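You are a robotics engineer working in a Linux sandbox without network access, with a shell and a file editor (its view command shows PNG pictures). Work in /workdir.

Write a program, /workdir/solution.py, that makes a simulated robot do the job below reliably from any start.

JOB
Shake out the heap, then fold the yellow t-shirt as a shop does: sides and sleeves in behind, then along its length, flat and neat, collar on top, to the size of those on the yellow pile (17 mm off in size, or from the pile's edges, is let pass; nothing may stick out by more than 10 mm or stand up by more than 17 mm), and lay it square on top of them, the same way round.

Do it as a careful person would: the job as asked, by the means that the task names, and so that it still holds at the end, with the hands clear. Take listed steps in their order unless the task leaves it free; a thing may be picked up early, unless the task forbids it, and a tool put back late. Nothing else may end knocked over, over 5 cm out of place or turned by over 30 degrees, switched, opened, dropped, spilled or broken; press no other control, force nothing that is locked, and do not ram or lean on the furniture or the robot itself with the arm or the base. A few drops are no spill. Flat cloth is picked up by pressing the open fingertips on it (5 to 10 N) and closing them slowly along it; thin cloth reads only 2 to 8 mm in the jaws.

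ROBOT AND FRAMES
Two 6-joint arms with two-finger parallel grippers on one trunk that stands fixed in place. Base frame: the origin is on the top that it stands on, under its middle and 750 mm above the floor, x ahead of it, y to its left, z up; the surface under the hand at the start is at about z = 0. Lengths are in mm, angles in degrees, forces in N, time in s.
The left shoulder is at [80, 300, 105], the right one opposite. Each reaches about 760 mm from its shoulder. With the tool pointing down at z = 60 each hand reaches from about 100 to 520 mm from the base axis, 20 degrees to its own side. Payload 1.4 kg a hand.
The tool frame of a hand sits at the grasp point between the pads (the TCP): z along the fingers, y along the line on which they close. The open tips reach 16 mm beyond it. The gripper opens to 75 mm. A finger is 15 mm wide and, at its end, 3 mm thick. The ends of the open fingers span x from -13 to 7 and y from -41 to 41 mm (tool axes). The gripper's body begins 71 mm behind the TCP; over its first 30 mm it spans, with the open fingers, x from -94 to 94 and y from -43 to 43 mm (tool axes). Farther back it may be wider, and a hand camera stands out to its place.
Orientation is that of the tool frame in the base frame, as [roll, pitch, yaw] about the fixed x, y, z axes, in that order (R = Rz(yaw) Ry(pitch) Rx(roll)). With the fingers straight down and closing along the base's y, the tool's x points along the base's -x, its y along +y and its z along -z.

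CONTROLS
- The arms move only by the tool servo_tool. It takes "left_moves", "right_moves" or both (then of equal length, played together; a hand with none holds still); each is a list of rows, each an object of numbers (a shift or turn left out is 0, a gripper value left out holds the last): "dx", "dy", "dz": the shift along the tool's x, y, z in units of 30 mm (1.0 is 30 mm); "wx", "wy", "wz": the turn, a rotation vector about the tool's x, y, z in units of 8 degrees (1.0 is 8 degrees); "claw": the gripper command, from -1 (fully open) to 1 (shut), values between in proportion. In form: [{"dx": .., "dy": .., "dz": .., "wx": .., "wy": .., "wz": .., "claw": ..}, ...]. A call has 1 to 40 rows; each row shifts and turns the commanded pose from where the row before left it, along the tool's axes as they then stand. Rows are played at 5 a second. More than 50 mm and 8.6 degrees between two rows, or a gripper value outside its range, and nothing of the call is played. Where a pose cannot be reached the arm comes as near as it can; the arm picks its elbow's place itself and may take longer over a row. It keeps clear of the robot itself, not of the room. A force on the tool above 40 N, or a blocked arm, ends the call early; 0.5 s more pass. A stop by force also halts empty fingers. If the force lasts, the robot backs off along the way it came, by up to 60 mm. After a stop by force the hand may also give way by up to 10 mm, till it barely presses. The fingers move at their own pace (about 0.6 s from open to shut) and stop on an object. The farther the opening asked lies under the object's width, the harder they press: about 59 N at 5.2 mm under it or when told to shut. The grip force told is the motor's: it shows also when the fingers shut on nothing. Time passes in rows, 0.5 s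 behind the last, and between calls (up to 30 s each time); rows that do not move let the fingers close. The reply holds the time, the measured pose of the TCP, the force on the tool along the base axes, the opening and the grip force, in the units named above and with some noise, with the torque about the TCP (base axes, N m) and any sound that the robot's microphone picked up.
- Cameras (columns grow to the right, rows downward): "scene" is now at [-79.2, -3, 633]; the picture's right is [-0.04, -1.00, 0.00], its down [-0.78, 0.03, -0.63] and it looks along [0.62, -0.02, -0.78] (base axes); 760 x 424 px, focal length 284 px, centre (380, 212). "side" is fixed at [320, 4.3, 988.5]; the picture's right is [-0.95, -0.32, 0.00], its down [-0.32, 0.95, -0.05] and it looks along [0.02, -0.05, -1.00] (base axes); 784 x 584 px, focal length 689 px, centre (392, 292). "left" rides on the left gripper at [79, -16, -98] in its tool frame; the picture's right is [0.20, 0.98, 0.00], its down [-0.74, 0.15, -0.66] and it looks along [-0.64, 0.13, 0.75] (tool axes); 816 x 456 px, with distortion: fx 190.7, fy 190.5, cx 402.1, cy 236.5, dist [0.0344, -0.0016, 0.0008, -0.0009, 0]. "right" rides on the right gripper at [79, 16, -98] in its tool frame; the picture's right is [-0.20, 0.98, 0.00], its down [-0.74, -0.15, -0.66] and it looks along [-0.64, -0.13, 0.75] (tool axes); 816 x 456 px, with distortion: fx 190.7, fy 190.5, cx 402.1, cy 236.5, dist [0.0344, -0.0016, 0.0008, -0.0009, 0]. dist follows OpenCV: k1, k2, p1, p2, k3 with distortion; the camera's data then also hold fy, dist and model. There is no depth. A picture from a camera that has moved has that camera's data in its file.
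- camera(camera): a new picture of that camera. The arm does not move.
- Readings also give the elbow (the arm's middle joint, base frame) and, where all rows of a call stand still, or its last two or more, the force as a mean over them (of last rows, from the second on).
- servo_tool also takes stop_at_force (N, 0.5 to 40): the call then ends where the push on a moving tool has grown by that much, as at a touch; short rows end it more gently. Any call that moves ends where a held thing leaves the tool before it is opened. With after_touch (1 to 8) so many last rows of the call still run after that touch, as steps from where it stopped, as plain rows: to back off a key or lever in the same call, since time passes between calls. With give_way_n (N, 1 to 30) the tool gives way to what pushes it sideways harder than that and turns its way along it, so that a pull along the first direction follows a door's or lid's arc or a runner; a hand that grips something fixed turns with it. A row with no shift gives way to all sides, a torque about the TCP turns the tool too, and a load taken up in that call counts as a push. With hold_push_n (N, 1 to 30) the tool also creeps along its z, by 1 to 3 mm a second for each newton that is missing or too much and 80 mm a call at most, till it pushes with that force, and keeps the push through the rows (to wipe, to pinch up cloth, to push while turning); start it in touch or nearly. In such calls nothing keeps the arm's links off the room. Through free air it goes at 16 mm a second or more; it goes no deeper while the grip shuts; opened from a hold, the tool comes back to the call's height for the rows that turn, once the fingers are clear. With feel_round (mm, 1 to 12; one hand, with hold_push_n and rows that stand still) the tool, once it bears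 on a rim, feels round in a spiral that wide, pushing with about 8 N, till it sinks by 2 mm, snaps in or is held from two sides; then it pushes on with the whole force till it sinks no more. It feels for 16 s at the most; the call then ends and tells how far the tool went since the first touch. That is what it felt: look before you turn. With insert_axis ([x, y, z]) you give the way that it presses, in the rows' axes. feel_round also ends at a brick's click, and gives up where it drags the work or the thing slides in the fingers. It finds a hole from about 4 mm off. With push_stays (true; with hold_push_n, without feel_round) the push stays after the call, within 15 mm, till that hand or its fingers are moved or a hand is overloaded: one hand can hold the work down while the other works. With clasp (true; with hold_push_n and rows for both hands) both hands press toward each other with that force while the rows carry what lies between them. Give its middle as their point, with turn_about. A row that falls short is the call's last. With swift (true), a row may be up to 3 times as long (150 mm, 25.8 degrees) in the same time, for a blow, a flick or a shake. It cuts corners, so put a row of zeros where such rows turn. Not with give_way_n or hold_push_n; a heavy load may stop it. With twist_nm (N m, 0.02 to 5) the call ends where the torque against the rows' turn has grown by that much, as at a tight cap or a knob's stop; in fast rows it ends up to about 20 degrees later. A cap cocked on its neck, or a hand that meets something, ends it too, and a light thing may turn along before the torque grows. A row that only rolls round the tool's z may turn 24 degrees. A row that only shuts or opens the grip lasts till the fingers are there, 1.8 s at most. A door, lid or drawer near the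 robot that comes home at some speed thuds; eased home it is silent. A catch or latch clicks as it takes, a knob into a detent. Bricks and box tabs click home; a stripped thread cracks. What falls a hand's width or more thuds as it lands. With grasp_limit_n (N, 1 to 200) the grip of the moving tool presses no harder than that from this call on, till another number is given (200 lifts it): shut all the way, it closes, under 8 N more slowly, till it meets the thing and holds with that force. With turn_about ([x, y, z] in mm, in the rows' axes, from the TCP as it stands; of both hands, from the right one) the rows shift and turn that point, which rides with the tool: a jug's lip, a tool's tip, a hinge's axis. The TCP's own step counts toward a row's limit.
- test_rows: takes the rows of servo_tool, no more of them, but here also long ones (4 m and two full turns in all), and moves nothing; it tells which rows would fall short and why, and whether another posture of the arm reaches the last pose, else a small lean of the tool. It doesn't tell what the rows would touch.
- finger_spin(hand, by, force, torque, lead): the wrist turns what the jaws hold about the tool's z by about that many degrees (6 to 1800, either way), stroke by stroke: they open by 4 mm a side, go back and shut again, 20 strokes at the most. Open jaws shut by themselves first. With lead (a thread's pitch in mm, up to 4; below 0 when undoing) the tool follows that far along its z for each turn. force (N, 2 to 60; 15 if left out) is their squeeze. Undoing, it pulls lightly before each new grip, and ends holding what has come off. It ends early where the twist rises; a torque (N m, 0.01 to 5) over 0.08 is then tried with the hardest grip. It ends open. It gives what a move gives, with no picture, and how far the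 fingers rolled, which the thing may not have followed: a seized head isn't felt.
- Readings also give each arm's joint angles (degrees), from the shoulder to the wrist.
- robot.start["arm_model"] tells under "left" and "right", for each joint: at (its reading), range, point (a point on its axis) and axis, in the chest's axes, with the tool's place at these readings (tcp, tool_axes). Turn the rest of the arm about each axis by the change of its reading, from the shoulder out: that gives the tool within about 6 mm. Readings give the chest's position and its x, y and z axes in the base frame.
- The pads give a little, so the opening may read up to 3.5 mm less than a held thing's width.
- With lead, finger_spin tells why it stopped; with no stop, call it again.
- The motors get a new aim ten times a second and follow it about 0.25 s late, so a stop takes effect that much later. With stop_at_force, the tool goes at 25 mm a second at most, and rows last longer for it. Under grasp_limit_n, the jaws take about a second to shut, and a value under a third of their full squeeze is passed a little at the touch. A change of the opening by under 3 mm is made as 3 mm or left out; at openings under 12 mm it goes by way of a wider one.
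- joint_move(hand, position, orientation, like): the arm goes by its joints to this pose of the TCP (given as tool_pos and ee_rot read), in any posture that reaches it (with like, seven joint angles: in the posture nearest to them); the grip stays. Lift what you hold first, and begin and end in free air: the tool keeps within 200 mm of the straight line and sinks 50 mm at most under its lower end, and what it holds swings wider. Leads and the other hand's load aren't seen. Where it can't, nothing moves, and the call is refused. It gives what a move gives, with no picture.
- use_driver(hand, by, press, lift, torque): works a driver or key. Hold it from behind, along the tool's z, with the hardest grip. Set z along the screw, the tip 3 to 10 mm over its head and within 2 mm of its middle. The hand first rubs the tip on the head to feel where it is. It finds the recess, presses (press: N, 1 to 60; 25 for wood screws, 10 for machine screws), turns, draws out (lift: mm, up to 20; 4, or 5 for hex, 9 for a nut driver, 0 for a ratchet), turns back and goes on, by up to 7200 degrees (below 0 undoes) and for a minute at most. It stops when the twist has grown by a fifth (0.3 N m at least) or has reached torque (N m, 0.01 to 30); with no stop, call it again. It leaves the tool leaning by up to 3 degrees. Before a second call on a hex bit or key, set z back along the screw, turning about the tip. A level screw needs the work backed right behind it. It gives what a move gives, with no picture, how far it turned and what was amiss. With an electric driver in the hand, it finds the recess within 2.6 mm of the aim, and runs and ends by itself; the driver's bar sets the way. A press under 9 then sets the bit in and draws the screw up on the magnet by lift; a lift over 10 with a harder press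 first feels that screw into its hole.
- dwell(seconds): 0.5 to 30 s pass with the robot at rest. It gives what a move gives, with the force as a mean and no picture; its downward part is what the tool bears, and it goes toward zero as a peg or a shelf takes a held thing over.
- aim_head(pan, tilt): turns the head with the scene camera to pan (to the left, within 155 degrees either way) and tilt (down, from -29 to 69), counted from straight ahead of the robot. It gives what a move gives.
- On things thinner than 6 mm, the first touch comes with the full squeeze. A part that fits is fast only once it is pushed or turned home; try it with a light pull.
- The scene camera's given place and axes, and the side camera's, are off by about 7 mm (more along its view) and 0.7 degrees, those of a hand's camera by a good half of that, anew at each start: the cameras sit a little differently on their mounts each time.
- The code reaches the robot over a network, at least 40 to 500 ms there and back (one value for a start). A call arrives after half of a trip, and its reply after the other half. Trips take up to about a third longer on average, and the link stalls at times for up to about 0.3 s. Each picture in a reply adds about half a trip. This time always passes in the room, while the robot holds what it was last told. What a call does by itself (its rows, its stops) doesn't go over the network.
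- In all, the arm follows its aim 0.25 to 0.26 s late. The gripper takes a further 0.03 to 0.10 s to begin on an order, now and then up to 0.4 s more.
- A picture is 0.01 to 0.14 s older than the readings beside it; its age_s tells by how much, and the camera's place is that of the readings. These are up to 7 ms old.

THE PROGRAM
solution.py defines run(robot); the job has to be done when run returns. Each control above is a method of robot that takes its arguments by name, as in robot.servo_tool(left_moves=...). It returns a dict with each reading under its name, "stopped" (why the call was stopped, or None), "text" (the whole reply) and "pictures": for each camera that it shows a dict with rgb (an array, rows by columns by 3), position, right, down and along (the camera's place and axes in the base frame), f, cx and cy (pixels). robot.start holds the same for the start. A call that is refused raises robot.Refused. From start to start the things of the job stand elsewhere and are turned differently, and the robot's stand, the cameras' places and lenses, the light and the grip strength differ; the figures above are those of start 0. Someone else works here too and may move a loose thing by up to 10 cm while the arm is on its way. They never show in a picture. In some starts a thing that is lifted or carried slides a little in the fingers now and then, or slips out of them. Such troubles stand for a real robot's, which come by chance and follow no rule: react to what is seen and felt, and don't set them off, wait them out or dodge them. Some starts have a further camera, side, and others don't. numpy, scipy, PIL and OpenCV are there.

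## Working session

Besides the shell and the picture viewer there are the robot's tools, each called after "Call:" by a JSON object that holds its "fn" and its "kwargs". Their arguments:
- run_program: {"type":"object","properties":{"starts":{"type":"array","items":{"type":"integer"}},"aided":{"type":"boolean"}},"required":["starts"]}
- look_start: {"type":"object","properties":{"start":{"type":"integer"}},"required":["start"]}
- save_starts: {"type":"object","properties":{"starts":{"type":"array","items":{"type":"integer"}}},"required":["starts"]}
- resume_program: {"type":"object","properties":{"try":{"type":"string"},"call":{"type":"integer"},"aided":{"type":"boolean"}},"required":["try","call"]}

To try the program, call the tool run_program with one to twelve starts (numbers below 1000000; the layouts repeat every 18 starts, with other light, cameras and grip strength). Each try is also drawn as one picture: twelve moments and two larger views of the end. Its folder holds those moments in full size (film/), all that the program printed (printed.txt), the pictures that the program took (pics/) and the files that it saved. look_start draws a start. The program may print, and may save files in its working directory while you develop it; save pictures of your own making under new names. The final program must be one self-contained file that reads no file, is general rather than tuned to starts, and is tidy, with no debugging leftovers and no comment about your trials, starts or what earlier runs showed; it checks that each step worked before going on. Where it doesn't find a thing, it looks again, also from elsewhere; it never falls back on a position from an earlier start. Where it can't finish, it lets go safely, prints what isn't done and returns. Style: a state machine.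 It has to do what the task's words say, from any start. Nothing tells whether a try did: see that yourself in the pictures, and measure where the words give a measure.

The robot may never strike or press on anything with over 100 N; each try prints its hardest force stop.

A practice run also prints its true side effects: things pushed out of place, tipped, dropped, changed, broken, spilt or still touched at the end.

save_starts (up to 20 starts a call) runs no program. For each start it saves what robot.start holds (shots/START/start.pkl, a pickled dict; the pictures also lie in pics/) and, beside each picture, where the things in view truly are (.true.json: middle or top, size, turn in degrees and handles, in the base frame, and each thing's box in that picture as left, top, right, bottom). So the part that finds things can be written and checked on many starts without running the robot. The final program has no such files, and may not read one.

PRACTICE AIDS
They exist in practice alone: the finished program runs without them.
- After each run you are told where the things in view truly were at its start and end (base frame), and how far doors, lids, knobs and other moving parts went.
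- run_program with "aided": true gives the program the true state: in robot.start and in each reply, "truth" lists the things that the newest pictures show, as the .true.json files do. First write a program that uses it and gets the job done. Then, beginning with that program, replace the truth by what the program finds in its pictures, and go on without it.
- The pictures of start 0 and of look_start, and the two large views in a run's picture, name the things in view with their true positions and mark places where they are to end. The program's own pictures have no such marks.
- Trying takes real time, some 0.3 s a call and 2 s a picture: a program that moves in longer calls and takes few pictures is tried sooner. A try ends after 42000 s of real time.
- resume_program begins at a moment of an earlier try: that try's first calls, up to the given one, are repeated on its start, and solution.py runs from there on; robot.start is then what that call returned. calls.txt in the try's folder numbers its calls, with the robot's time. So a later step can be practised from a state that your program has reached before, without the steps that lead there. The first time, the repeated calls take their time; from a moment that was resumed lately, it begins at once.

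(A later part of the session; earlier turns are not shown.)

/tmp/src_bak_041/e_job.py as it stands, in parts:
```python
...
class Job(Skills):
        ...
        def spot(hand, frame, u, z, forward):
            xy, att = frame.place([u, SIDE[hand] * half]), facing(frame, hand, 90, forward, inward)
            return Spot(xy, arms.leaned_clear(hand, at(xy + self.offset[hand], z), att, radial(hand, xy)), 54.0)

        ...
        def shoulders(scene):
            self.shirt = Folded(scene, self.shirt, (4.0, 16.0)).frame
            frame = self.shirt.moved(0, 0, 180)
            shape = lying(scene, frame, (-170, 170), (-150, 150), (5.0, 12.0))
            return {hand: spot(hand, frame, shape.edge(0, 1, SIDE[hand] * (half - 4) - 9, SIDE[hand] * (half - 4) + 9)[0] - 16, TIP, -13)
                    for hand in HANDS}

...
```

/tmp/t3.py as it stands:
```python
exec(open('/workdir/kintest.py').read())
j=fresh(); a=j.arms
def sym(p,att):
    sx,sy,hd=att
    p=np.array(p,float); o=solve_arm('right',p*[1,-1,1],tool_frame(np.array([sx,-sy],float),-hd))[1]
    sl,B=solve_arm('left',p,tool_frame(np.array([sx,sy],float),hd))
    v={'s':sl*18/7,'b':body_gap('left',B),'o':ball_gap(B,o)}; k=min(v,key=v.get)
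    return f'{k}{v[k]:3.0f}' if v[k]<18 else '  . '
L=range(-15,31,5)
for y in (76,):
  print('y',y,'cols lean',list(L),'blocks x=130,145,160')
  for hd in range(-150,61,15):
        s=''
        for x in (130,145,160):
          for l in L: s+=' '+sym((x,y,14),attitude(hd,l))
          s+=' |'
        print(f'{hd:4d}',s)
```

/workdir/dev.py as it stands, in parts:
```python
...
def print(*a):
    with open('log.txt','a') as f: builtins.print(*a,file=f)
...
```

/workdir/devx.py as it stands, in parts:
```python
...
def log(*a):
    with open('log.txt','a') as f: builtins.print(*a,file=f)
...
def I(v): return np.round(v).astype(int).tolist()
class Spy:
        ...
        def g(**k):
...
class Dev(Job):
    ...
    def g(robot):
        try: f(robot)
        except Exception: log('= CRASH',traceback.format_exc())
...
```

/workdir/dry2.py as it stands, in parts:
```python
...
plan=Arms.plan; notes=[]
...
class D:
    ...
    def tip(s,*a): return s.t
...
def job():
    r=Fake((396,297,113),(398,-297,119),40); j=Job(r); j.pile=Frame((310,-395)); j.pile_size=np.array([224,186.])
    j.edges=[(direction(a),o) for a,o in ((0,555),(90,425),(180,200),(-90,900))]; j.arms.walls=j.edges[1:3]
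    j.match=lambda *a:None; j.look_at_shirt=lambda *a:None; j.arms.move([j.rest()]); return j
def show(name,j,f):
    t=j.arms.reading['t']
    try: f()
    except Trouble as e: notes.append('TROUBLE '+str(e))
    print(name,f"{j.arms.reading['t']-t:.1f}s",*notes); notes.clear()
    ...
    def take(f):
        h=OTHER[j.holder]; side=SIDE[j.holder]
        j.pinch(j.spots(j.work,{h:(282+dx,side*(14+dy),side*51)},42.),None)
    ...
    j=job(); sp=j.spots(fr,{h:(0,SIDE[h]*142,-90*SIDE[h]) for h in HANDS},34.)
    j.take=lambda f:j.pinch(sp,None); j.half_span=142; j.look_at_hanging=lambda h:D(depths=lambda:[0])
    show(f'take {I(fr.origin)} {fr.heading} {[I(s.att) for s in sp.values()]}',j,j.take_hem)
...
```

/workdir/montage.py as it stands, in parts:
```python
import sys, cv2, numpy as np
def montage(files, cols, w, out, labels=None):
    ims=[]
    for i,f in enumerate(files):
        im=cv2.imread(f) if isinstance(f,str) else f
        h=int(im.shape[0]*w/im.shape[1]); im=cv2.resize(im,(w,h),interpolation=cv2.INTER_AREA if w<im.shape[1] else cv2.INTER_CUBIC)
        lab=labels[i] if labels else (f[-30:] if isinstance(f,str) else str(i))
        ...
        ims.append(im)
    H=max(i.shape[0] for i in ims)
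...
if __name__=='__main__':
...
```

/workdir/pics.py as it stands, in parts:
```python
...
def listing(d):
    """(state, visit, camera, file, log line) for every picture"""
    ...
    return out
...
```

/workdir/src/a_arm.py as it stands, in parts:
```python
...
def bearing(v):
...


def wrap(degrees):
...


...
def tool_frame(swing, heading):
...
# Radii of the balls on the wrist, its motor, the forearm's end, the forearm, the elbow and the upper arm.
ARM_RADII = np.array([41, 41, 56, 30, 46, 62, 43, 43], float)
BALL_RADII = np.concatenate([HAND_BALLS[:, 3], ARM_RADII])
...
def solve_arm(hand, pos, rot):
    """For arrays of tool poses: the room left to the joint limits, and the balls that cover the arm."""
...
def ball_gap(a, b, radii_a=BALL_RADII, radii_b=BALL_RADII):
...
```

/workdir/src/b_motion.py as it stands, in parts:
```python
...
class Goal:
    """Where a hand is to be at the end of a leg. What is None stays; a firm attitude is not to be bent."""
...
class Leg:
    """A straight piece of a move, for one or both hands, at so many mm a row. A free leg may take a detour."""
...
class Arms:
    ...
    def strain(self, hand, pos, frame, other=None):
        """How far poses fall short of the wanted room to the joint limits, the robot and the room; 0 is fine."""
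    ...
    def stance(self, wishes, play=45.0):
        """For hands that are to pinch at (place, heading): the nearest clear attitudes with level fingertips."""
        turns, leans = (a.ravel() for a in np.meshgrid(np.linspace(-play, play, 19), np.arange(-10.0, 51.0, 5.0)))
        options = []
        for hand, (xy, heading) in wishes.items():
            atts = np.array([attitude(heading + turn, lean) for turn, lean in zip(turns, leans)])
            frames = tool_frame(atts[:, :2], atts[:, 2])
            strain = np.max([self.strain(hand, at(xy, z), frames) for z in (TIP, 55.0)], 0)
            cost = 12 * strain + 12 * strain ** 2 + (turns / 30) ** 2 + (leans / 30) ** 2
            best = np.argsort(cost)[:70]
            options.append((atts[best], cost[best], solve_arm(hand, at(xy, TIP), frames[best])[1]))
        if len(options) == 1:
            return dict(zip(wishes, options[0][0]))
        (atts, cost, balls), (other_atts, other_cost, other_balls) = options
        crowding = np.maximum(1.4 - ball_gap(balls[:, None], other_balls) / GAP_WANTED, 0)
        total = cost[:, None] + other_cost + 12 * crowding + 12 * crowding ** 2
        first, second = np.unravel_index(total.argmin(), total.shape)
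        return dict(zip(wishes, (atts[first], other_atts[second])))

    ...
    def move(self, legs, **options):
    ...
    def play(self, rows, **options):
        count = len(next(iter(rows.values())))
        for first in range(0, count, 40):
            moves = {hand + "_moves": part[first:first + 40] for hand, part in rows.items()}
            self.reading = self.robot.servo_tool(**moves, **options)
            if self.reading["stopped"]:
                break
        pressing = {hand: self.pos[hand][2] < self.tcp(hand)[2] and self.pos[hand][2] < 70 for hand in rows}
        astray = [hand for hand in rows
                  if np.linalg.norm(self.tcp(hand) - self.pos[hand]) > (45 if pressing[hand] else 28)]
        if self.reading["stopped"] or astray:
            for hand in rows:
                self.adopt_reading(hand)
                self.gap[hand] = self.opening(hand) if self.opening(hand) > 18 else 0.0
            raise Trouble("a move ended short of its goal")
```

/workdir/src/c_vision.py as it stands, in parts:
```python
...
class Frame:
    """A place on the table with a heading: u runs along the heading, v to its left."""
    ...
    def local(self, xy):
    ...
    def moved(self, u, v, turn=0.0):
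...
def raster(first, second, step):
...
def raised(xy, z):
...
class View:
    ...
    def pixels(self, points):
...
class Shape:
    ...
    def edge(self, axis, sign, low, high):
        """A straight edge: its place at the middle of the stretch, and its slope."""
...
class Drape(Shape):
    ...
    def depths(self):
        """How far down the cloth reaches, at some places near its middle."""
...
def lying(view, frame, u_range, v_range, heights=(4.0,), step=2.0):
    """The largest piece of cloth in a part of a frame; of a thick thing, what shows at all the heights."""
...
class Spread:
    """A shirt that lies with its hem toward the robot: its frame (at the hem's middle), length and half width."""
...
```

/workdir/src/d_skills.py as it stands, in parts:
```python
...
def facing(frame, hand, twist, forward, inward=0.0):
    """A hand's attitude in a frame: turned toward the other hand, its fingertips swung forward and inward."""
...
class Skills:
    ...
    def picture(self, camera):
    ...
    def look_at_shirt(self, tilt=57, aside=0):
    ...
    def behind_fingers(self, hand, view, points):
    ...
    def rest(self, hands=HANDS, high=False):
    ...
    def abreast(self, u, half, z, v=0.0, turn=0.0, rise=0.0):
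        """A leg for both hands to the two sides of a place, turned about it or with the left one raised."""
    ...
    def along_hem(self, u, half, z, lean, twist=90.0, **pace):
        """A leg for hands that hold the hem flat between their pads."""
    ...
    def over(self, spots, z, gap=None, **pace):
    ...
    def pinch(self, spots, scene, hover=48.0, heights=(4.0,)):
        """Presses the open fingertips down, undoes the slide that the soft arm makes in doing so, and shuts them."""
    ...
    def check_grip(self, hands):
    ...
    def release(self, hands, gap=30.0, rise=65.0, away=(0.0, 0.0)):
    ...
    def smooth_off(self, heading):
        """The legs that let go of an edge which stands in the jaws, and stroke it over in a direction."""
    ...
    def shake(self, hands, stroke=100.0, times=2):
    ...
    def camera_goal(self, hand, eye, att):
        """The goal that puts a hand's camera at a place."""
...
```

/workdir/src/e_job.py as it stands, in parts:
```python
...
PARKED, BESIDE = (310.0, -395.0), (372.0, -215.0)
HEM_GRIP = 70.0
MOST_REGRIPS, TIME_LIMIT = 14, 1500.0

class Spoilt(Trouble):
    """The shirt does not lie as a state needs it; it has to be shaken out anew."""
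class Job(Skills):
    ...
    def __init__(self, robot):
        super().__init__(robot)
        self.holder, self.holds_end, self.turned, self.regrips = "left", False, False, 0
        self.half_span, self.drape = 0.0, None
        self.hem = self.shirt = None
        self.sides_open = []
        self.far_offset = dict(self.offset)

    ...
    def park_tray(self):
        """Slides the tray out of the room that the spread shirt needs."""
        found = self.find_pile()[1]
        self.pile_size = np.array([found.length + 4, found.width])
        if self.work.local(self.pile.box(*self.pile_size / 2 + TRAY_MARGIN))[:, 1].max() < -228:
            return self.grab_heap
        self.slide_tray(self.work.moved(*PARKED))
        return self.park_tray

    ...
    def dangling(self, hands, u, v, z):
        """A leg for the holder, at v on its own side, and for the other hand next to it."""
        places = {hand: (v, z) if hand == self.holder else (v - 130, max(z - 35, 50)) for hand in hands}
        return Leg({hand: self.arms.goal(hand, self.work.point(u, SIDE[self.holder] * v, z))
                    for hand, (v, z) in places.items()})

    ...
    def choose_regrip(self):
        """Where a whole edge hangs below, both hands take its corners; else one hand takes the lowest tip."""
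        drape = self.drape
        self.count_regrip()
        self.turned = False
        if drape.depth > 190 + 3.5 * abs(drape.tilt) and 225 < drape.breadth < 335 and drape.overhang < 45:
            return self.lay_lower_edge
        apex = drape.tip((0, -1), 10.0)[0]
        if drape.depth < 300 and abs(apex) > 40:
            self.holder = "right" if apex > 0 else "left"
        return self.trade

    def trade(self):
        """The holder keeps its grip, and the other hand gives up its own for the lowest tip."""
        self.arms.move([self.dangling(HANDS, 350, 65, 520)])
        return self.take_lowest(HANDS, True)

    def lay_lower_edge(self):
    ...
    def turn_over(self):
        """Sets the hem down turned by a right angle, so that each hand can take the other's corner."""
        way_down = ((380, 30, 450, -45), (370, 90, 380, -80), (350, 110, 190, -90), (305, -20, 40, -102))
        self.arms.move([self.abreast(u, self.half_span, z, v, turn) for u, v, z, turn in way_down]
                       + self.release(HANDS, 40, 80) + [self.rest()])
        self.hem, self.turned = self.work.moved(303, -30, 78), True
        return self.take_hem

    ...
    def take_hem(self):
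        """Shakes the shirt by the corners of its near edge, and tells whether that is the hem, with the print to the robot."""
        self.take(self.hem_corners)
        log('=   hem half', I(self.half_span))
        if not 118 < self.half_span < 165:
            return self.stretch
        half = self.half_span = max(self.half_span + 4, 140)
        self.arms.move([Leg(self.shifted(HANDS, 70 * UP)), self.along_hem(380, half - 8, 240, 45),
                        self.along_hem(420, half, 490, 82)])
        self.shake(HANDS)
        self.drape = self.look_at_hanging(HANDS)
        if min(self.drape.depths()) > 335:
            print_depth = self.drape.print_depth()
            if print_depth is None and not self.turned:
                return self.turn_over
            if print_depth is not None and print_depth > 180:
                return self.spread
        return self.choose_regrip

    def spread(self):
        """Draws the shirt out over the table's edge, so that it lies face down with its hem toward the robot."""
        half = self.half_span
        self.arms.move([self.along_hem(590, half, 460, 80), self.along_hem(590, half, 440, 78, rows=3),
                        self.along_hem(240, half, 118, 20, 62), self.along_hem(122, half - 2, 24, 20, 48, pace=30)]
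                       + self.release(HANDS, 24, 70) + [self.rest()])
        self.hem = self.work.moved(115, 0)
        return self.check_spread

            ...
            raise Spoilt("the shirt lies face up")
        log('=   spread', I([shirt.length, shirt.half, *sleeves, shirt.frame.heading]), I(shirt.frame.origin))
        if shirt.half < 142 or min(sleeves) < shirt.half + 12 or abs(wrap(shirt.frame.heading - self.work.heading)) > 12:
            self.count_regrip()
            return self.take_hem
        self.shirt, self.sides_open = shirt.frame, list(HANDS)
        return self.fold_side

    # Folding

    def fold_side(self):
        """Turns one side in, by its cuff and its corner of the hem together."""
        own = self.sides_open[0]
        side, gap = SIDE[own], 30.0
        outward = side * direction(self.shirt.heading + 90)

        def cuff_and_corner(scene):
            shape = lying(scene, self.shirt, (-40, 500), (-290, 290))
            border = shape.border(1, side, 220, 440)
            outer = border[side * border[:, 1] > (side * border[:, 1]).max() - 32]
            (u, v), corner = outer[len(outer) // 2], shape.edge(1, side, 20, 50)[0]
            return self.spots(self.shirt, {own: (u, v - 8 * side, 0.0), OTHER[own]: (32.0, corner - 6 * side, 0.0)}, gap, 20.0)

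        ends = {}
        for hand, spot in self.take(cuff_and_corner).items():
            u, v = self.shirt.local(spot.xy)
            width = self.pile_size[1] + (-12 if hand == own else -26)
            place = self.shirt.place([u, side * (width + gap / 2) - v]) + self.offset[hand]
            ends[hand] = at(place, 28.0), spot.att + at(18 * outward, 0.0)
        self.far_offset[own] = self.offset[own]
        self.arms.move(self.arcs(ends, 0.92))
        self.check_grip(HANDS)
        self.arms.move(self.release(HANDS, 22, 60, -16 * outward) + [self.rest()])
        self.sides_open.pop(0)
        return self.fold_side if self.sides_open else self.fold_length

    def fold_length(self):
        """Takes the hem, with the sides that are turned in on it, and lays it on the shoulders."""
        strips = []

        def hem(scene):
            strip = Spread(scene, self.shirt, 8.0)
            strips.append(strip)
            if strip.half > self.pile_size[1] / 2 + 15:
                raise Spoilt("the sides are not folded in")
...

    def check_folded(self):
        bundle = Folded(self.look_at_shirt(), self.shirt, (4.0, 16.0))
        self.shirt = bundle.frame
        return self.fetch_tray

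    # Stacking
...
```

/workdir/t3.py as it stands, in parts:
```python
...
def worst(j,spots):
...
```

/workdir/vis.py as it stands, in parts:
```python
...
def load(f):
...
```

View /workdir/v/a.png

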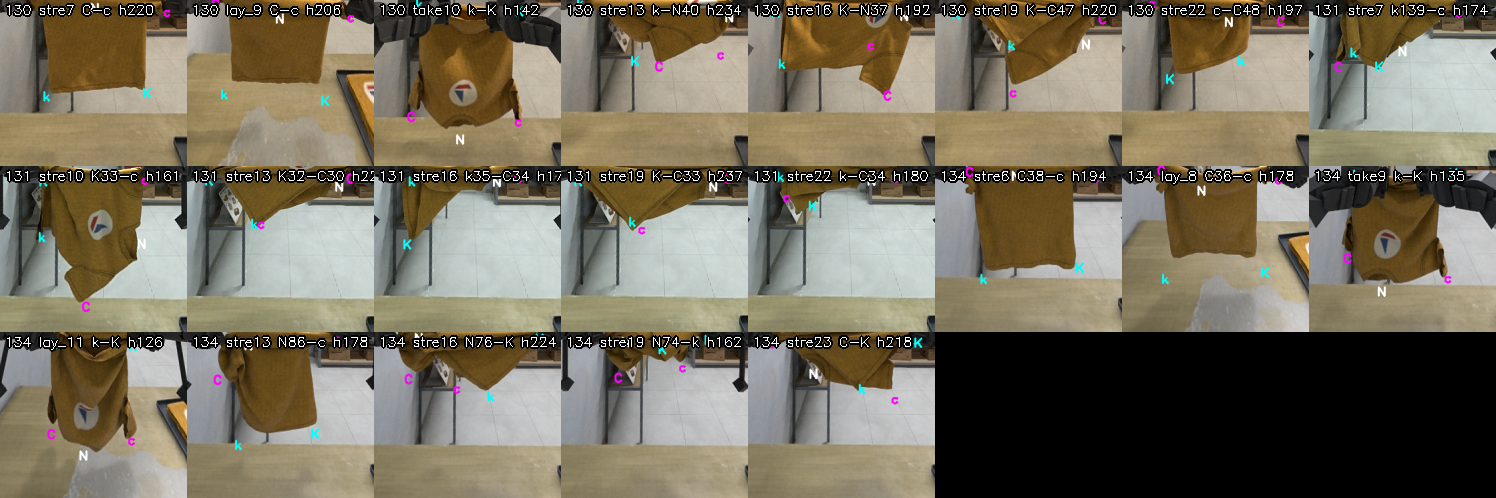

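```bash
cd /workdir && python - <<'EOF'
import re
p='src/e_job.py'; s=open(p).read()
def rep(a,b,n=1):
    global s
    assert s.count(a)==n,(a,s.count(a))
    s=s.replace(a,b)
rep("(v - 130, max(z - 35, 50))","(v - 130, max(z - 80, 50))")
rep("""        self.half_span, self.drape = 0.0, None
""","""        self.half_span, self.drape, self.spreads = 0.0, None, 0
""")
rep("< -228:","< -250:")
rep("""        self.turned = False
        if drape.depth > 190 + 3.5 * abs(drape.tilt) and""","""        self.turned, self.spreads = False, 0
        if drape.depth > 175 + 3.5 * abs(drape.tilt) and""")
rep("""            self.holder = "right" if apex > 0 else "left"
        return self.trade
""","""            self.holder = "right" if apex > 0 else "left"
        return self.untwist if drape.depth < 130 and self.half_span < 190 else self.trade

    def untwist(self):
        \"\"\"One hand lets go of a shirt that is wound round itself.\"\"\"
        self.arms.move([Leg({OTHER[self.holder]: Goal(gap=45.0)}, rows=3)])
        return self.hang
""")
rep("""        self.arms.move([self.dangling(HANDS, 350, 65, 520)])
""","""        self.arms.move([self.dangling(HANDS, 350, 65, 520)])
        self.shake(HANDS)
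""")
rep("((380, 30, 450, -45), (370, 90, 380, -80), (350, 110, 190, -90), (305, -20, 40, -102))","((380, 20, 450, -45), (365, 50, 380, -80), (345, 25, 220, -88), (315, -55, 40, -98))")
rep("self.work.moved(303, -30, 78), True","self.work.moved(313, -62, 80), True")
rep("""        if min(self.drape.depths()) > 335:
            print_depth = self.drape.print_depth()
            if print_depth is None and not self.turned:
                return self.turn_over
            if print_depth is not None and print_depth > 180:
                return self.spread
        return self.choose_regrip
""","""        depths, print_depth = self.drape.depths(), self.drape.print_depth()
        if max(depths) < 320 or min(depths) < 230 or (print_depth is not None and print_depth < 180):
            return self.choose_regrip
        return self.turn_over if print_depth is None and not self.turned else self.spread
""")
a=s.index("        self.arms.move([self.along_hem(590, half, 460, 80)"); b=s.index("    # Folding")
s=s[:a]+'''        dip = [self.along_hem(u, half, z, lean) for u, z, lean in ((330, 450, 80), (450, 330, 70), (575, 215, 55))]
        self.arms.move(dip + [self.along_hem(590, half, 460, 80), self.along_hem(590, half, 440, 78, rows=3),
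                              self.along_hem(255, half, 118, 20, 62), self.along_hem(138, half - 2, 24, 20, 48, pace=30)]
                       + self.release(HANDS, 24, 70) + [self.rest()])
        self.hem, self.spreads = self.work.moved(132, 0), self.spreads + 1
        return self.check_spread

    def check_spread(self):
        """The shirt has to lie face down, open and square to the robot, with both sleeves out."""
        shirt = Spread(self.look_at_shirt(), self.hem)
        reach = min(SIDE[hand] * shirt.shape.tip((0, SIDE[hand]))[1] for hand in HANDS) - shirt.half
        log('=   spread', I([shirt.length, shirt.half, *[SIDE[hand] * shirt.shape.tip((0, SIDE[hand]))[1] for hand in HANDS], shirt.frame.heading]), I(shirt.frame.origin))
        self.turned = shirt.shape.print_area < 1500
        if self.turned and shirt.half > 142 and reach > 12 and abs(wrap(shirt.frame.heading - self.work.heading)) < 7:
            self.shirt, self.sides_open = shirt.frame, list(HANDS)
            return self.fold_side
        if self.spreads > 2:
            raise Spoilt("the shirt does not lie flat")
        return self.take_hem

'''+s[b:]
rep("""            (u, v), corner = outer[len(outer) // 2], shape.edge(1, side, 20, 50)[0]
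            return self.spots(self.shirt, {own: (u, v - 8 * side, 0.0), OTHER[own]: (32.0, corner - 6 * side, 0.0)}, gap, 20.0)
""","""            u, v = outer[len(outer) // 2]
            near = max(30.0, 150 - self.work.local(self.shirt.place([0, 150 * side]))[0])
            corner = shape.edge(1, side, near - 12, near + 18)[0]
            wishes = {own: (u, v - 8 * side, 0.0), OTHER[own]: (near, corner - 6 * side, 0.0)}
            return self.spots(self.shirt, wishes, gap, 20.0)
""")
rep("""            width = self.pile_size[1] + (-12 if hand == own else -26)
            place = self.shirt.place([u, side * (width + gap / 2) - v]) + self.offset[hand]
""","""            along, slack = (u, 15.0) if hand == own else (u - 6, 2.0)
            place = self.shirt.place([along, side * (self.pile_size[1] + slack) - v]) + self.offset[hand]
""")
rep("self.arms.move(self.release(HANDS, 22, 60, -16 * outward) + [self.rest()])","self.arms.move(self.smooth_off(bearing(-outward)) + [self.rest()])")
rep("self.pile_size = np.array([found.length + 4, found.width])","self.pile_size = np.array([found.length, found.width]) + ROUNDED_EDGES")
rep("HEM_GRIP = 70.0\n","ROUNDED_EDGES = (10.0, 5.0)\n")
a=s.index("    def fold_length(self):"); b=s.index("    def check_folded(self):")
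s=s[:a]+'''    def hem_ends(self, scene):
        """The spots on the hem of the strip, just inside its sides."""
        strip = Spread(scene, self.shirt, 8.0)
        log('=   strip', I([strip.length, strip.half, strip.frame.heading]), I(strip.frame.origin), [I([strip.shape.edge(1, side, u, u + 50)[0] for side in (1, -1)]) for u in (10, 110, 210, 320)])
        if abs(2 * strip.half - self.pile_size[1]) > 30:
            raise Spoilt("the sides are not folded in as they should be")
        self.shirt, wishes = strip.frame, {}
        for hand in HANDS:
            side = SIDE[hand]
            v = side * max(side * strip.shape.edge(1, side, 14, 50)[0] - 19, 62)
            wishes[hand] = (strip.shape.edge(0, -1, *sorted([v - 22 * side, v]))[0] + 7, v, -92 * side)
        self.length = strip.length
        return self.spots(strip.frame, wishes, 34.0, 18.0)

    def shoulder_corner(self, hand, frame):
        """Where the side edge and the shoulder end of the strip lie, as a hand that is over them sees it."""
        side = SIDE[hand]
        shape = lying(self.picture(hand), frame, (220, 440), sorted([10 * side, 160 * side]), (7.0,))
        v = shape.edge(1, side, 275, 315)[0]
        return np.array([shape.edge(0, 1, *sorted([v - 45 * side, v - 15 * side]))[0], v])

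    def fold_length(self):
        """Takes the hem, with the sides that are turned in on it, and lays it on the shoulders."""
        spots = self.take(self.hem_ends, heights=(4.0, 10.0))
        frame = self.shirt
        across = {hand: frame.local(spot.xy)[1] for hand, spot in spots.items()}

        def carried(u, z, forward):
            return Leg({hand: Goal(at(frame.place([u, across[hand]]) + self.offset[hand], z),
                                   facing(frame, hand, 96, forward, 27)) for hand in HANDS}, pace=35)

        legs = [carried(22, 60, 6), carried(45, 150, 22), carried(56, 237, 40)]
        self.offset = dict(self.far_offset)
        self.arms.move(legs + [carried(140, 185, 20), carried(230, 125, 5), carried(262, 80, -5)])
        self.check_grip(HANDS)
        self.side()
        corners = {hand: self.shoulder_corner(hand, Frame(frame.origin + self.offset[hand], frame.heading)) for hand in HANDS}
        log('=   corners', I(corners['left']), I(corners['right']), 'across', I(list(across.values())))
        for hand, (u, v) in corners.items():
            across[hand] += np.clip(v - SIDE[hand] * 19 - across[hand], -15, 15)
        end = np.clip(np.mean([u for u, v in corners.values()]) - 30, 285, 345)
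        self.arms.move([carried(end - 14, 70, -3), carried(end, 48, 0)] + self.smooth_off(frame.heading) + [self.rest()])
        self.shirt = frame.moved(end - 55, 0, 180)
        return self.check_folded

'''+s[b:]
rep("""        self.shirt = bundle.frame
        return self.fetch_tray
""","""        log('=   bundle', I([bundle.length, bundle.width, bundle.frame.heading]), I(bundle.frame.origin), 'pile', I(self.pile_size))
        self.shirt = bundle.frame
        return self.fetch_tray
""")
open(p,'w').write(s)
p='src/b_motion.py'; s=open(p).read()
rep("(45 if pressing[hand] else 28)","(45 if pressing[hand] else 38)")
open(p,'w').write(s)
EOF
cat > t4.py <<'EOF'
exec(open('/workdir/dry2.py').read().split("if __name__")[0])
exec(open('/workdir/t3.py').read().split("j=job()")[0].split('\n',1)[1])
j=job()
print('hem pinch with stance')
for x in (119,129,139,149):
    o=[]
    for hd in (-6,0,6):
        for v in (-25,0,25):
            sp=j.spots(Frame((x,v),hd),{h:(0,SIDE[h]*70,-92*SIDE[h]) for h in HANDS},34.,18.); o.append(round(worst(j,sp),1))
            if hd==0 and v==25: a=[I(s.att) for s in sp.values()]
    print(x,o,a)
def gaps(j,legs):
    tr,ends,w=plan(j.arms,legs); B={h:solve_arm(h,t[:,:3],tool_frame(t[:,3:5],t[:,5])) for h,t in tr.items()}
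    print('worst',round(w,2),'gap',I(ball_gap(B['left'][1],B['right'][1])[::3]),'slack',I(np.minimum(B['left'][0],B['right'][0])[::3]))
j=job(); j.arms.gap=dict(left=0.,right=0.); j.arms.move([j.along_hem(420,143,490,82)]); j.half_span=143
for way in (((380, 30, 450, -45), (370, 90, 380, -80), (350, 110, 190, -90), (305, -20, 40, -102)),((380, 20, 450, -45), (365, 50, 380, -80), (345, 25, 220, -88), (315, -55, 40, -98)),((380, 0, 450, -45), (365, 20, 400, -80), (345, 5, 220, -88), (315, -75, 40, -98))):
    gaps(j,[j.abreast(u,143,z,v,t) for u,v,z,t in way])
EOF
python t4.py; python dry2.py
```

```text
hem pinch with stance
119 [0.5, 0.7, 0.7, 0.2, 0.3, 0.7, 0.9, 0.3, 1.1] [[1, -10, -84], [-15, 42, 110]]
129 [1.4, 0.5, 0.5, 2.2, 1.3, 3.2, 1.1, 2.1, 3.0] [[2, -15, -84], [1, 20, 88]]
139 [3.5, 3.5, 3.5, 3.6, 3.6, 3.6, 3.5, 3.5, 3.5] [[0, -15, -90], [-1, -5, 80]]
149 [3.4, 3.5, 3.6, 3.6, 3.5, 3.6, 3.6, 3.5, 3.4] [[-1, -15, -92], [-1, -5, 80]]
worst 0.0 gap [92, 82, 119, 164, 197, 175, 147, 127, 98, 84, 58, 33, 21, 22, 23, 30, 26, 24, 22] slack [27, 16, 12, 10, 9, 10, 11, 11, 11, 12, 12, 12, 12, 11, 13, 14, 14, 13, 10]
worst 0.0 gap [92, 81, 118, 165, 197, 176, 147, 127, 105, 94, 77, 61, 47, 34, 25, 20, 22] slack [27, 17, 12, 9, 8, 9, 9, 8, 9, 11, 11, 11, 13, 15, 16, 15, 13]
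worst 0.0 gap [92, 82, 124, 177, 191, 171, 146, 126, 109, 100, 85, 68, 57, 43, 33, 26, 23] slack [27, 18, 13, 11, 12, 11, 11, 10, 10, 10, 9, 8, 9, 12, 13, 13, 11]
hang 200 0 16.0s
hang 260 0 16.0s
  stretch 5.9s
  trade 16.4s
  stretch 5.9s
hang 320 0 15.8s
  stretch 5.9s
  trade 15.0s
  stretch 5.9s
hang 420 0 13.8s
  stretch 5.9s
  trade 15.2s
  stretch 6.1s
hang 520 0 13.4s
  stretch 5.9s
  trade 14.4s
  stretch 5.9s
lay 240 0 215 6.8s
lay 225 4 260 6.6s
lay 150 0 420 6.6s
lay 165 30 390 7.6s
lay 165 -30 330 7.2s
lay 220 0 340 6.4s
lay 220 20 400 7.4s
lay 190 -24 300 7.2s
turn 8.1sTraceback (most recent call last):
  File "/workdir/dry2.py", line 48, in <module>
    show(f'take {I(fr.origin)} {fr.heading} {[I(s.att) for s in sp.values()]}',j,j.take_hem)
    ~~~~^^^^^^^^^^^^^^^^^^^^^^^^^^^^^^^^^^^^^^^^^^^^^^^^^^^^^^^^^^^^^^^^^^^^^^^^^^^^^^^^^^^^
  File "/workdir/dry2.py", line 26, in show
    try: f()
         ~^^
  File "/workdir/src/e_job.py", line 185, in take_hem
    depths, print_depth = self.drape.depths(), self.drape.print_depth()
                                               ^^^^^^^^^^^^^^^^^^^^^^
AttributeError: 'D' object has no attribute 'print_depth'
```

```bash
cd /workdir && python - <<'EOF'
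p='src/b_motion.py'; s=open(p).read()
s=s.replace("best = np.argsort(cost)[:70]","best = np.argsort(cost)[:170]")
open(p,'w').write(s)
EOF
cat >> t4.py <<'EOF'
def pairs(j,legs):
    tr,ends,w=plan(j.arms,legs); B={h:solve_arm(h,t[:,:3],tool_frame(t[:,3:5],t[:,5]))[1] for h,t in tr.items()}
    for k in range(len(B['left'])//2,len(B['left']),4):
        d=np.linalg.norm(B['left'][k][:,None]-B['right'][k],axis=-1)-BALL_RADII[:,None]-BALL_RADII
        print(k,I(tr['left'][k,:6]),I(tr['right'][k,:6]),np.unravel_index(d.argmin(),d.shape),round(d.min()))
for way in (((380, 30, 450, -45), (370, 90, 380, -80), (350, 110, 190, -90), (305, -20, 40, -102)),((380, 20, 450, -45), (365, 50, 380, -80), (345, 25, 220, -88), (315, -55, 40, -98))):
    pairs(j,[j.abreast(u,143,z,v,t) for u,v,z,t in way]); print()
EOF
time python t4.py | sed 's/np.int64//g'
```

```text
hem pinch with stance
119 [0.5, 1.1, 1.0, 0.2, 0.3, 0.7, 0.8, 0.3, 0.7] [[1, -10, -84], [-15, 42, 110]]
129 [0.3, 0.6, 0.6, 0.1, 0, 0.1, 0.1, 0.1, 0.3] [[1, -15, -86], [-11, 38, 106]]
139 [0.1, 0.1, 0.1, 0.4, 0.3, 0.2, 0.1, 0.1, 0.1] [[1, -15, -88], [-7, 39, 100]]
149 [0.1, 0.1, 0.1, 0.2, 0.2, 0.2, 0.1, 0.1, 0.3] [[-1, -15, -92], [-4, 40, 96]]
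worst 0.0 gap [92, 82, 119, 164, 197, 175, 147, 127, 98, 84, 58, 33, 21, 22, 23, 30, 26, 24, 22] slack [27, 16, 12, 10, 9, 10, 11, 11, 11, 12, 12, 12, 12, 11, 13, 14, 14, 13, 10]
worst 0.0 gap [92, 81, 118, 165, 197, 176, 147, 127, 105, 94, 77, 61, 47, 34, 25, 20, 22] slack [27, 17, 12, 9, 8, 9, 9, 8, 9, 11, 11, 11, 13, 15, 16, 15, 13]
worst 0.0 gap [92, 82, 124, 177, 191, 171, 146, 126, 109, 100, 85, 68, 57, 43, 33, 26, 23] slack [27, 18, 13, 11, 12, 11, 11, 10, 10, 10, 9, 8, 9, 12, 13, 13, 11]
28 [506, 114, 329, 51, -21, -23] [223, 77, 329, 20, 44, 67] ((12), (4)) 74
32 [501, 112, 279, 42, -18, -23] [217, 89, 279, 15, 35, 68] ((13), (4)) 44
36 [497, 111, 228, 32, -14, -23] [211, 101, 228, 13, 34, 71] ((13), (4)) 21
40 [490, 101, 181, 25, -11, -25] [205, 104, 181, 10, 28, 76] ((13), (9)) 24
44 [479, 63, 146, 22, -11, -29] [195, 81, 146, 11, 30, 71] ((13), (9)) 31
48 [468, 25, 111, 19, -11, -34] [185, 57, 111, 10, 28, 71] ((13), (9)) 26
52 [456, -12, 75, 16, -12, -38] [175, 33, 75, 9, 26, 71] ((13), (9)) 23
56 [445, -50, 40, 13, -12, -42] [165, 10, 40, 8, 24, 71] ((13), (9)) 21

25 [501, 64, 340, 52, -27, -28] [219, 24, 340, 22, 44, 64] ((10), (3)) 101
29 [495, 49, 287, 44, -24, -30] [211, 22, 287, 17, 34, 65] ((12), (4)) 81
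33 [489, 34, 233, 35, -22, -32] [204, 20, 233, 11, 25, 66] ((13), (4)) 61
37 [482, 10, 186, 30, -20, -34] [197, 10, 186, 9, 20, 66] ((12), (9)) 43
41 [474, -16, 141, 27, -19, -37] [190, -4, 141, 7, 16, 66] ((12), (9)) 28
45 [466, -42, 96, 23, -18, -40] [182, -18, 96, 6, 13, 67] ((12), (9)) 20
49 [459, -68, 51, 19, -17, -43] [175, -32, 51, 6, 13, 67] ((13), (9)) 26

real	0m4.545s
user	0m3.866s
sys	0m0.876s
```

```bash
cd /workdir && cat > t5.py <<'EOF'
exec(open('/workdir/dry2.py').read().split("if __name__")[0])
def pairs(j,legs,step=4,frm=0.5):
    tr,ends,w=plan(j.arms,legs); B={h:solve_arm(h,t[:,:3],tool_frame(t[:,3:5],t[:,5])) for h,t in tr.items()}
    print('worst',round(w,2))
    for k in list(range(int(len(tr['left'])*frm),len(tr['left']),step))+[-1]:
        d=np.linalg.norm(B['left'][1][k][:,None]-B['right'][1][k],axis=-1)-BALL_RADII[:,None]-BALL_RADII
        print('  ',k,I(tr['left'][k,:6]),I(tr['right'][k,:6]),I(np.unravel_index(d.argmin(),d.shape)),round(d.min()),'slack',I([B[h][0][k] for h in HANDS]))
for extra in (0,10):
    BALL_RADII[12]=46+extra; BALL_RADII[13]=62+extra
    j=job(); j.arms.gap=dict(left=0.,right=0.); j.arms.move([j.along_hem(420,143,490,82)]); j.half_span=143
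    pairs(j,[j.abreast(u,143,z,v,t) for u,v,z,t in ((380, 20, 450, -45), (365, 50, 380, -80), (345, 25, 220, -88), (315, -55, 40, -96))])
    for fr in (Frame((313,-62),82),Frame((313,-62),92),Frame((300,-40),85)):
        j=job(); sp=j.spots(fr,{h:(0,SIDE[h]*140,-90*SIDE[h]) for h in HANDS},34.)
        pairs(j,[Leg({h:Goal(at(s.xy,93),s.att) for h,s in sp.items()},free=True),j.over(sp,48),j.over(sp,5)],6,0.6)
        j.take=lambda f:j.pinch(sp,None); j.half_span=142; j.look_at_hanging=lambda h:D(depths=lambda:[0],print_depth=lambda:None)
        show(f'take {I(fr.origin)} {fr.heading} {[I(s.att) for s in sp.values()]}',j,j.take_hem)
EOF
python t5.py
```

```text
worst 0.0
   25 [501, 64, 340, 52, -27, -28] [219, 24, 340, 22, 44, 64] [10, 3] 101 slack [10, 21]
   29 [495, 49, 287, 44, -24, -30] [211, 22, 287, 17, 34, 65] [12, 4] 81 slack [11, 18]
   33 [489, 34, 233, 35, -22, -32] [204, 20, 233, 11, 25, 66] [13, 4] 61 slack [11, 15]
   37 [482, 10, 184, 30, -20, -34] [196, 8, 184, 9, 19, 66] [12, 9] 43 slack [14, 20]
   41 [474, -17, 136, 26, -19, -37] [188, -8, 136, 7, 16, 66] [12, 9] 30 slack [16, 27]
   45 [465, -43, 88, 22, -18, -40] [181, -24, 88, 6, 13, 66] [12, 9] 24 slack [16, 34]
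   49 [457, -70, 40, 18, -17, -43] [173, -40, 40, 4, 9, 67] [13, 9] 22 slack [12, 41]
   -1 [457, -70, 40, 18, -17, -43] [173, -40, 40, 4, 9, 67] [13, 9] 22 slack [12, 41]
worst 0.1
   23 [211, 42, 125, 10, 0, -5] [423, -137, 125, 9, -3, 112] [9, 10] 54 slack [17, 16]
   29 [180, -30, 98, 6, -1, -8] [448, -89, 98, 14, 2, 140] [9, 12] 22 slack [17, 14]
   35 [174, -43, 37, 5, -1, -8] [452, -81, 37, 4, -3, 147] [10, 12] 24 slack [29, 7]
   -1 [174, -43, 5, 5, -1, -8] [452, -81, 5, 4, -3, 147] [10, 12] 28 slack [36, 7]
take [313, -62] 82.0 [[5, -1, -8], [4, -3, 147]] 15.1s
worst 0.01
   24 [212, 30, 127, 29, -3, -5] [422, -123, 127, 8, 1, 109] [4, 4] 78 slack [27, 15]
   30 [183, -43, 102, 29, -4, -7] [445, -74, 102, 8, 4, 138] [9, 13] 28 slack [28, 17]
   36 [173, -67, 48, 30, -4, -8] [453, -57, 48, 0, 0, 147] [9, 14] 19 slack [38, 8]
   -1 [173, -67, 5, 30, -4, -8] [453, -57, 5, 0, 0, 147] [9, 14] 30 slack [47, 8]
take [313, -62] 92.0 [[30, -4, -8], [0, 0, 147]] 14.3s
worst 0.0
   23 [200, 53, 125, 10, 0, -3] [414, -115, 125, 9, -2, 114] [9, 10] 50 slack [17, 15]
   29 [166, -16, 98, 6, 0, -5] [436, -61, 98, 13, 3, 145] [9, 12] 23 slack [18, 13]
   35 [161, -28, 37, 5, 0, -5] [439, -52, 37, 4, -2, 150] [9, 12] 26 slack [31, 8]
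   -1 [161, -28, 5, 5, 0, -5] [439, -52, 5, 4, -2, 150] [10, 12] 30 slack [38, 8]
take [300, -40] 85.0 [[5, 0, -5], [4, -2, 150]] 15.1s
worst 0.0
   25 [501, 64, 340, 52, -27, -28] [219, 24, 340, 22, 44, 64] [12, 4] 101 slack [10, 21]
   29 [495, 49, 287, 44, -24, -30] [211, 22, 287, 17, 34, 65] [12, 4] 71 slack [11, 18]
   33 [489, 34, 233, 35, -22, -32] [204, 20, 233, 11, 25, 66] [13, 4] 51 slack [11, 15]
   37 [482, 10, 184, 30, -20, -34] [196, 8, 184, 9, 19, 66] [12, 9] 33 slack [14, 20]
   41 [474, -17, 136, 26, -19, -37] [188, -8, 136, 8, 17, 66] [12, 9] 24 slack [16, 29]
   45 [465, -43, 88, 22, -18, -40] [181, -24, 88, 8, 17, 66] [12, 9] 29 slack [16, 40]
   49 [457, -70, 40, 18, -17, -43] [173, -40, 40, 6, 14, 67] [13, 9] 25 slack [12, 47]
   -1 [457, -70, 40, 18, -17, -43] [173, -40, 40, 6, 14, 67] [13, 9] 25 slack [12, 47]
worst 0.2
   23 [211, 42, 125, 14, -1, -5] [423, -137, 125, 9, -3, 112] [9, 10] 64 slack [19, 16]
   29 [180, -30, 98, 10, -1, -8] [448, -89, 98, 18, 4, 142] [9, 12] 21 slack [20, 12]
   35 [174, -43, 37, 10, -1, -8] [452, -81, 37, 4, -3, 147] [9, 12] 19 slack [32, 7]
   -1 [174, -43, 5, 10, -1, -8] [452, -81, 5, 4, -3, 147] [10, 12] 30 slack [39, 7]
take [313, -62] 82.0 [[10, -1, -8], [4, -3, 147]] 15.5s
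worst 0.28
   24 [212, 30, 127, 29, -3, -5] [422, -123, 127, 8, 1, 109] [9, 12] 74 slack [27, 15]
   30 [183, -43, 102, 29, -4, -7] [445, -74, 102, 12, 6, 138] [9, 12] 27 slack [28, 17]
   36 [173, -67, 48, 30, -4, -8] [453, -57, 48, 0, 0, 147] [9, 13] 13 slack [38, 8]
   -1 [173, -67, 5, 30, -4, -8] [453, -57, 5, 0, 0, 147] [9, 14] 30 slack [47, 8]
take [313, -62] 92.0 [[30, -4, -8], [0, 0, 147]] 14.5s
worst 0.18
   23 [200, 53, 125, 14, 0, 1] [414, -115, 125, 9, -2, 114] [9, 10] 60 slack [18, 15]
   29 [166, -16, 98, 11, 0, 0] [436, -61, 98, 18, 6, 145] [9, 12] 24 slack [20, 13]
   35 [161, -28, 37, 10, 0, 0] [439, -52, 37, 4, -2, 150] [9, 12] 22 slack [32, 8]
   -1 [161, -28, 5, 10, 0, 0] [439, -52, 5, 4, -2, 150] [10, 12] 31 slack [39, 8]
take [300, -40] 85.0 [[10, 0, 0], [4, -2, 150]] 15.7s
```

```bash
cd /workdir && sed -i 's/ARM_RADII = np.array(\[41, 41, 56, 30, 46, 62, 43, 43\], float)/ARM_RADII = np.array([41, 41, 56, 30, 54, 70, 43, 43], float)/' src/a_arm.py && sed -i 's/D(depths=lambda:\[0\])/D(depths=lambda:[0],print_depth=lambda:None)/' dry2.py && python dry2.py | grep -c STRAIN; python dry2.py | grep -E "STRAIN|TROUBLE"; cat > sidev.py <<'EOF'
"""sidev.py RUNDIR [camera] : top views of all side pictures"""
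import sys; from pics import *
d='runs/'+sys.argv[1]; ims=[];lab=[]
first=int(sys.argv[2]) if len(sys.argv)>2 else 0
for st,vis,cam,f,l in [e for e in listing(d) if e[2]=='side'][first:]:
    m=re.search(r'n(\[.*?\]) open \S+ top (\S+)',l); n=eval(m[1])
    if st in('stack','check_stack','restack','return_tray'): im=top(load(f),(200,560),(n[1]-180,n[1]+180),55,0.9)
    elif st=='check_folded': im=top(load(f),(200,560),(-180,180),12,0.9)
    else: im=top(load(f),(80,620),(-270,270),8,1.35)
    ims.append(np.clip(im*1.25,0,255).astype(np.uint8)); lab.append(f'{st} {l.split()[0]} top {m[2]}')
montage(ims,min(4,len(ims)),400,'v/a.png',lab)
EOF
python sidev.py 046_start132 2; ls runs/046_start132; tail -5 runs/046_start132/printed.txt
```

```text
0
calls.txt
film
film.png
log.txt
pics
printed.txt
solution.py
```

View /workdir/v/a.png

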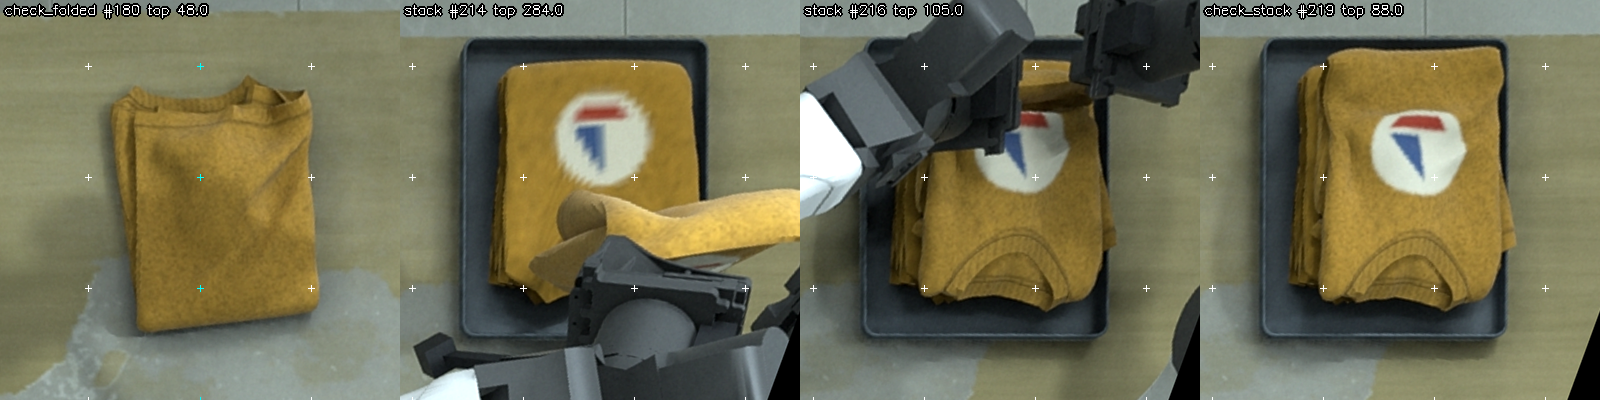

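```bash
cd /workdir && cat > t6.py <<'EOF'
exec(open('/workdir/dry2.py').read().split("if __name__")[0])
j=job()
CAM=np.array([[-0.20,0.98,0],[-0.74,-0.15,-0.66],[-0.64,-0.13,0.75]])
class V(View):
    def __init__(s,pos,axes):
        s.position=pos; s.axes=axes; s.picture=dict(f=190.7,fy=190.5,cx=402,cy=236,dist=[0.0344,0,0,0,0]); s.light=np.ones((456,816))
res=[]
for py in (-215,-280):
  pile=Frame((372,py)); j.pile=pile; res=[]
  for z in (260,300):
    for tw in (0,45,70,90):
      for fw in (0,15,30,45):
        for inw in (-30,-22,-14,0,15):
            att=facing(pile,'right',tw,fw,inw); g=j.camera_goal('right',at(pile.origin,z),att); fr=tool_frame(att[:2],att[2])
            st=float(j.arms.strain('right',g.pos,fr))
            v=V(at(pile.origin,z),CAM@fr.T)
            j.arms.tcp=lambda h:g.pos; j.arms.frame=lambda h:fr; j.arms.opening=lambda h:75.
            P=raised(pile.place(raster((-140,141),(-120,121),10.)),55.); px=v.pixels(P)
            m=min(px[...,0].min(),816-px[...,0].max(),px[...,1].min(),456-px[...,1].max())
            hid=j.behind_fingers('right',v,P).mean()
            res.append((round(hid,2),round(m),round(st,1),z,tw,fw,inw))
  print(py,*sorted([r for r in res if r[1]>8 and r[2]<0.3])[:8],sep='\n')
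EOF
python t6.py | sed 's/np.float64//g'; python - <<'EOF'
import sys; sys.path.insert(0,'/workdir')
import os; os.chdir('/workdir')
from pics import *
L=[e for e in listing('runs/046_start132') if e[0] in('stack','check_stack') and e[2] in('left','right')]
L=[L[0],L[1],L[-2],L[-1]]
montage([cv2.imread(e[3]) for e in L],2,700,'v/a.png',[e[0]+e[2] for e in L])
EOF
```

```text
-215
-280
```

View /workdir/v/a.png

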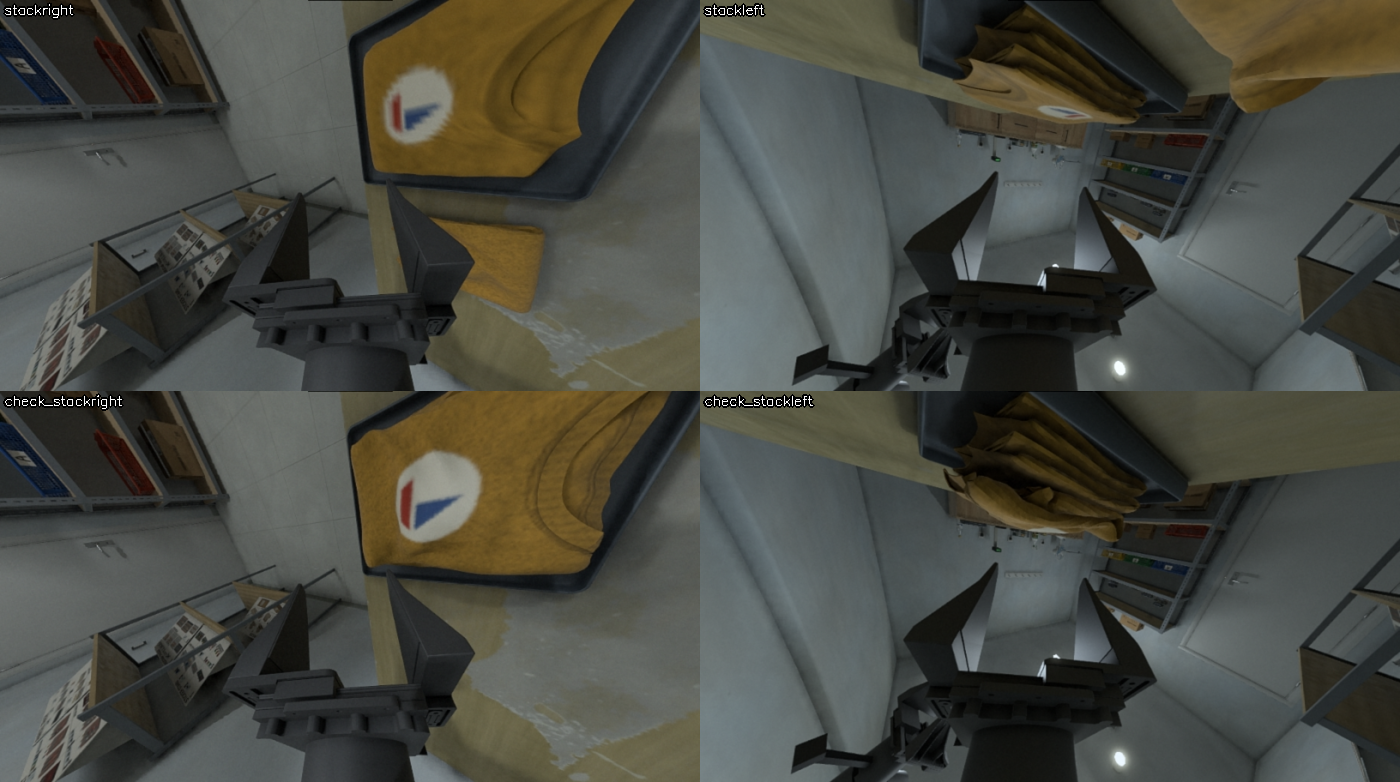

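```bash
cd /workdir && cat > t6.py <<'EOF'
exec(open('/workdir/dry2.py').read().split("if __name__")[0])
j=job()
CAM=np.array([[-0.20,0.98,0],[-0.74,-0.15,-0.66],[-0.64,-0.13,0.75]])
class V(View):
    def __init__(s,pos,axes):
        s.position=pos; s.axes=axes; s.picture=dict(f=190.7,fy=190.5,cx=402,cy=236,dist=[0.0344,0,0,0,0]); s.light=np.ones((456,816))
for hand in HANDS:
 C=CAM if hand=='right' else np.array([[0.20,0.98,0],[-0.74,0.15,-0.66],[-0.64,0.13,0.75]])
 for py in (-250,):
  pile=Frame((372,py)); j.pile=pile; res=[]
  for z in (280,320,360,400):
    for tw in (-90,-60,-30,0,30,60,90,120,150,180):
      for fw in (-15,0,15,30,45):
        for inw in (-45,-30,-20,-10,0,15,30,45):
            att=facing(pile,hand,tw,fw,inw); g=j.camera_goal(hand,at(pile.origin,z),att); fr=tool_frame(att[:2],att[2])
            st=float(j.arms.strain(hand,g.pos,fr))
            if st>0.5: continue
            v=V(at(pile.origin,z),C@fr.T)
            j.arms.tcp=lambda h:g.pos; j.arms.frame=lambda h:fr; j.arms.opening=lambda h:75.
            P=raised(pile.place(raster((-140,141),(-120,121),20.)),55.); px=v.pixels(P)
            m=min(px[...,0].min(),816-px[...,0].max(),px[...,1].min(),456-px[...,1].max())
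            hid=j.behind_fingers(hand,v,P).mean()
            res.append((round(hid,2),round(m),round(st,1),z,tw,fw,inw))
  print(hand,py,len(res),*sorted([r for r in res if r[1]>0])[:10],sep='\n')
EOF
python t6.py | sed 's/np.float64//g'
```

```text
left
-250
4
right
-250
430
((0.06), 54, 0.0, 400, -90, 30, 15)
((0.08), 33, 0.0, 360, -90, 30, 15)
((0.18), 16, 0.5, 320, 120, 15, -20)
((0.18), 27, 0.4, 400, 120, 30, -10)
((0.19), 6, 0.0, 360, 120, 30, -10)
((0.27), 105, 0.3, 360, -90, 15, 30)
((0.27), 127, 0.0, 400, -90, 30, 30)
((0.29), 55, 0.0, 320, 120, 30, -20)
((0.29), 75, 0.0, 360, 120, 30, -20)
((0.3), 90, 0.0, 320, -90, 30, 30)
```

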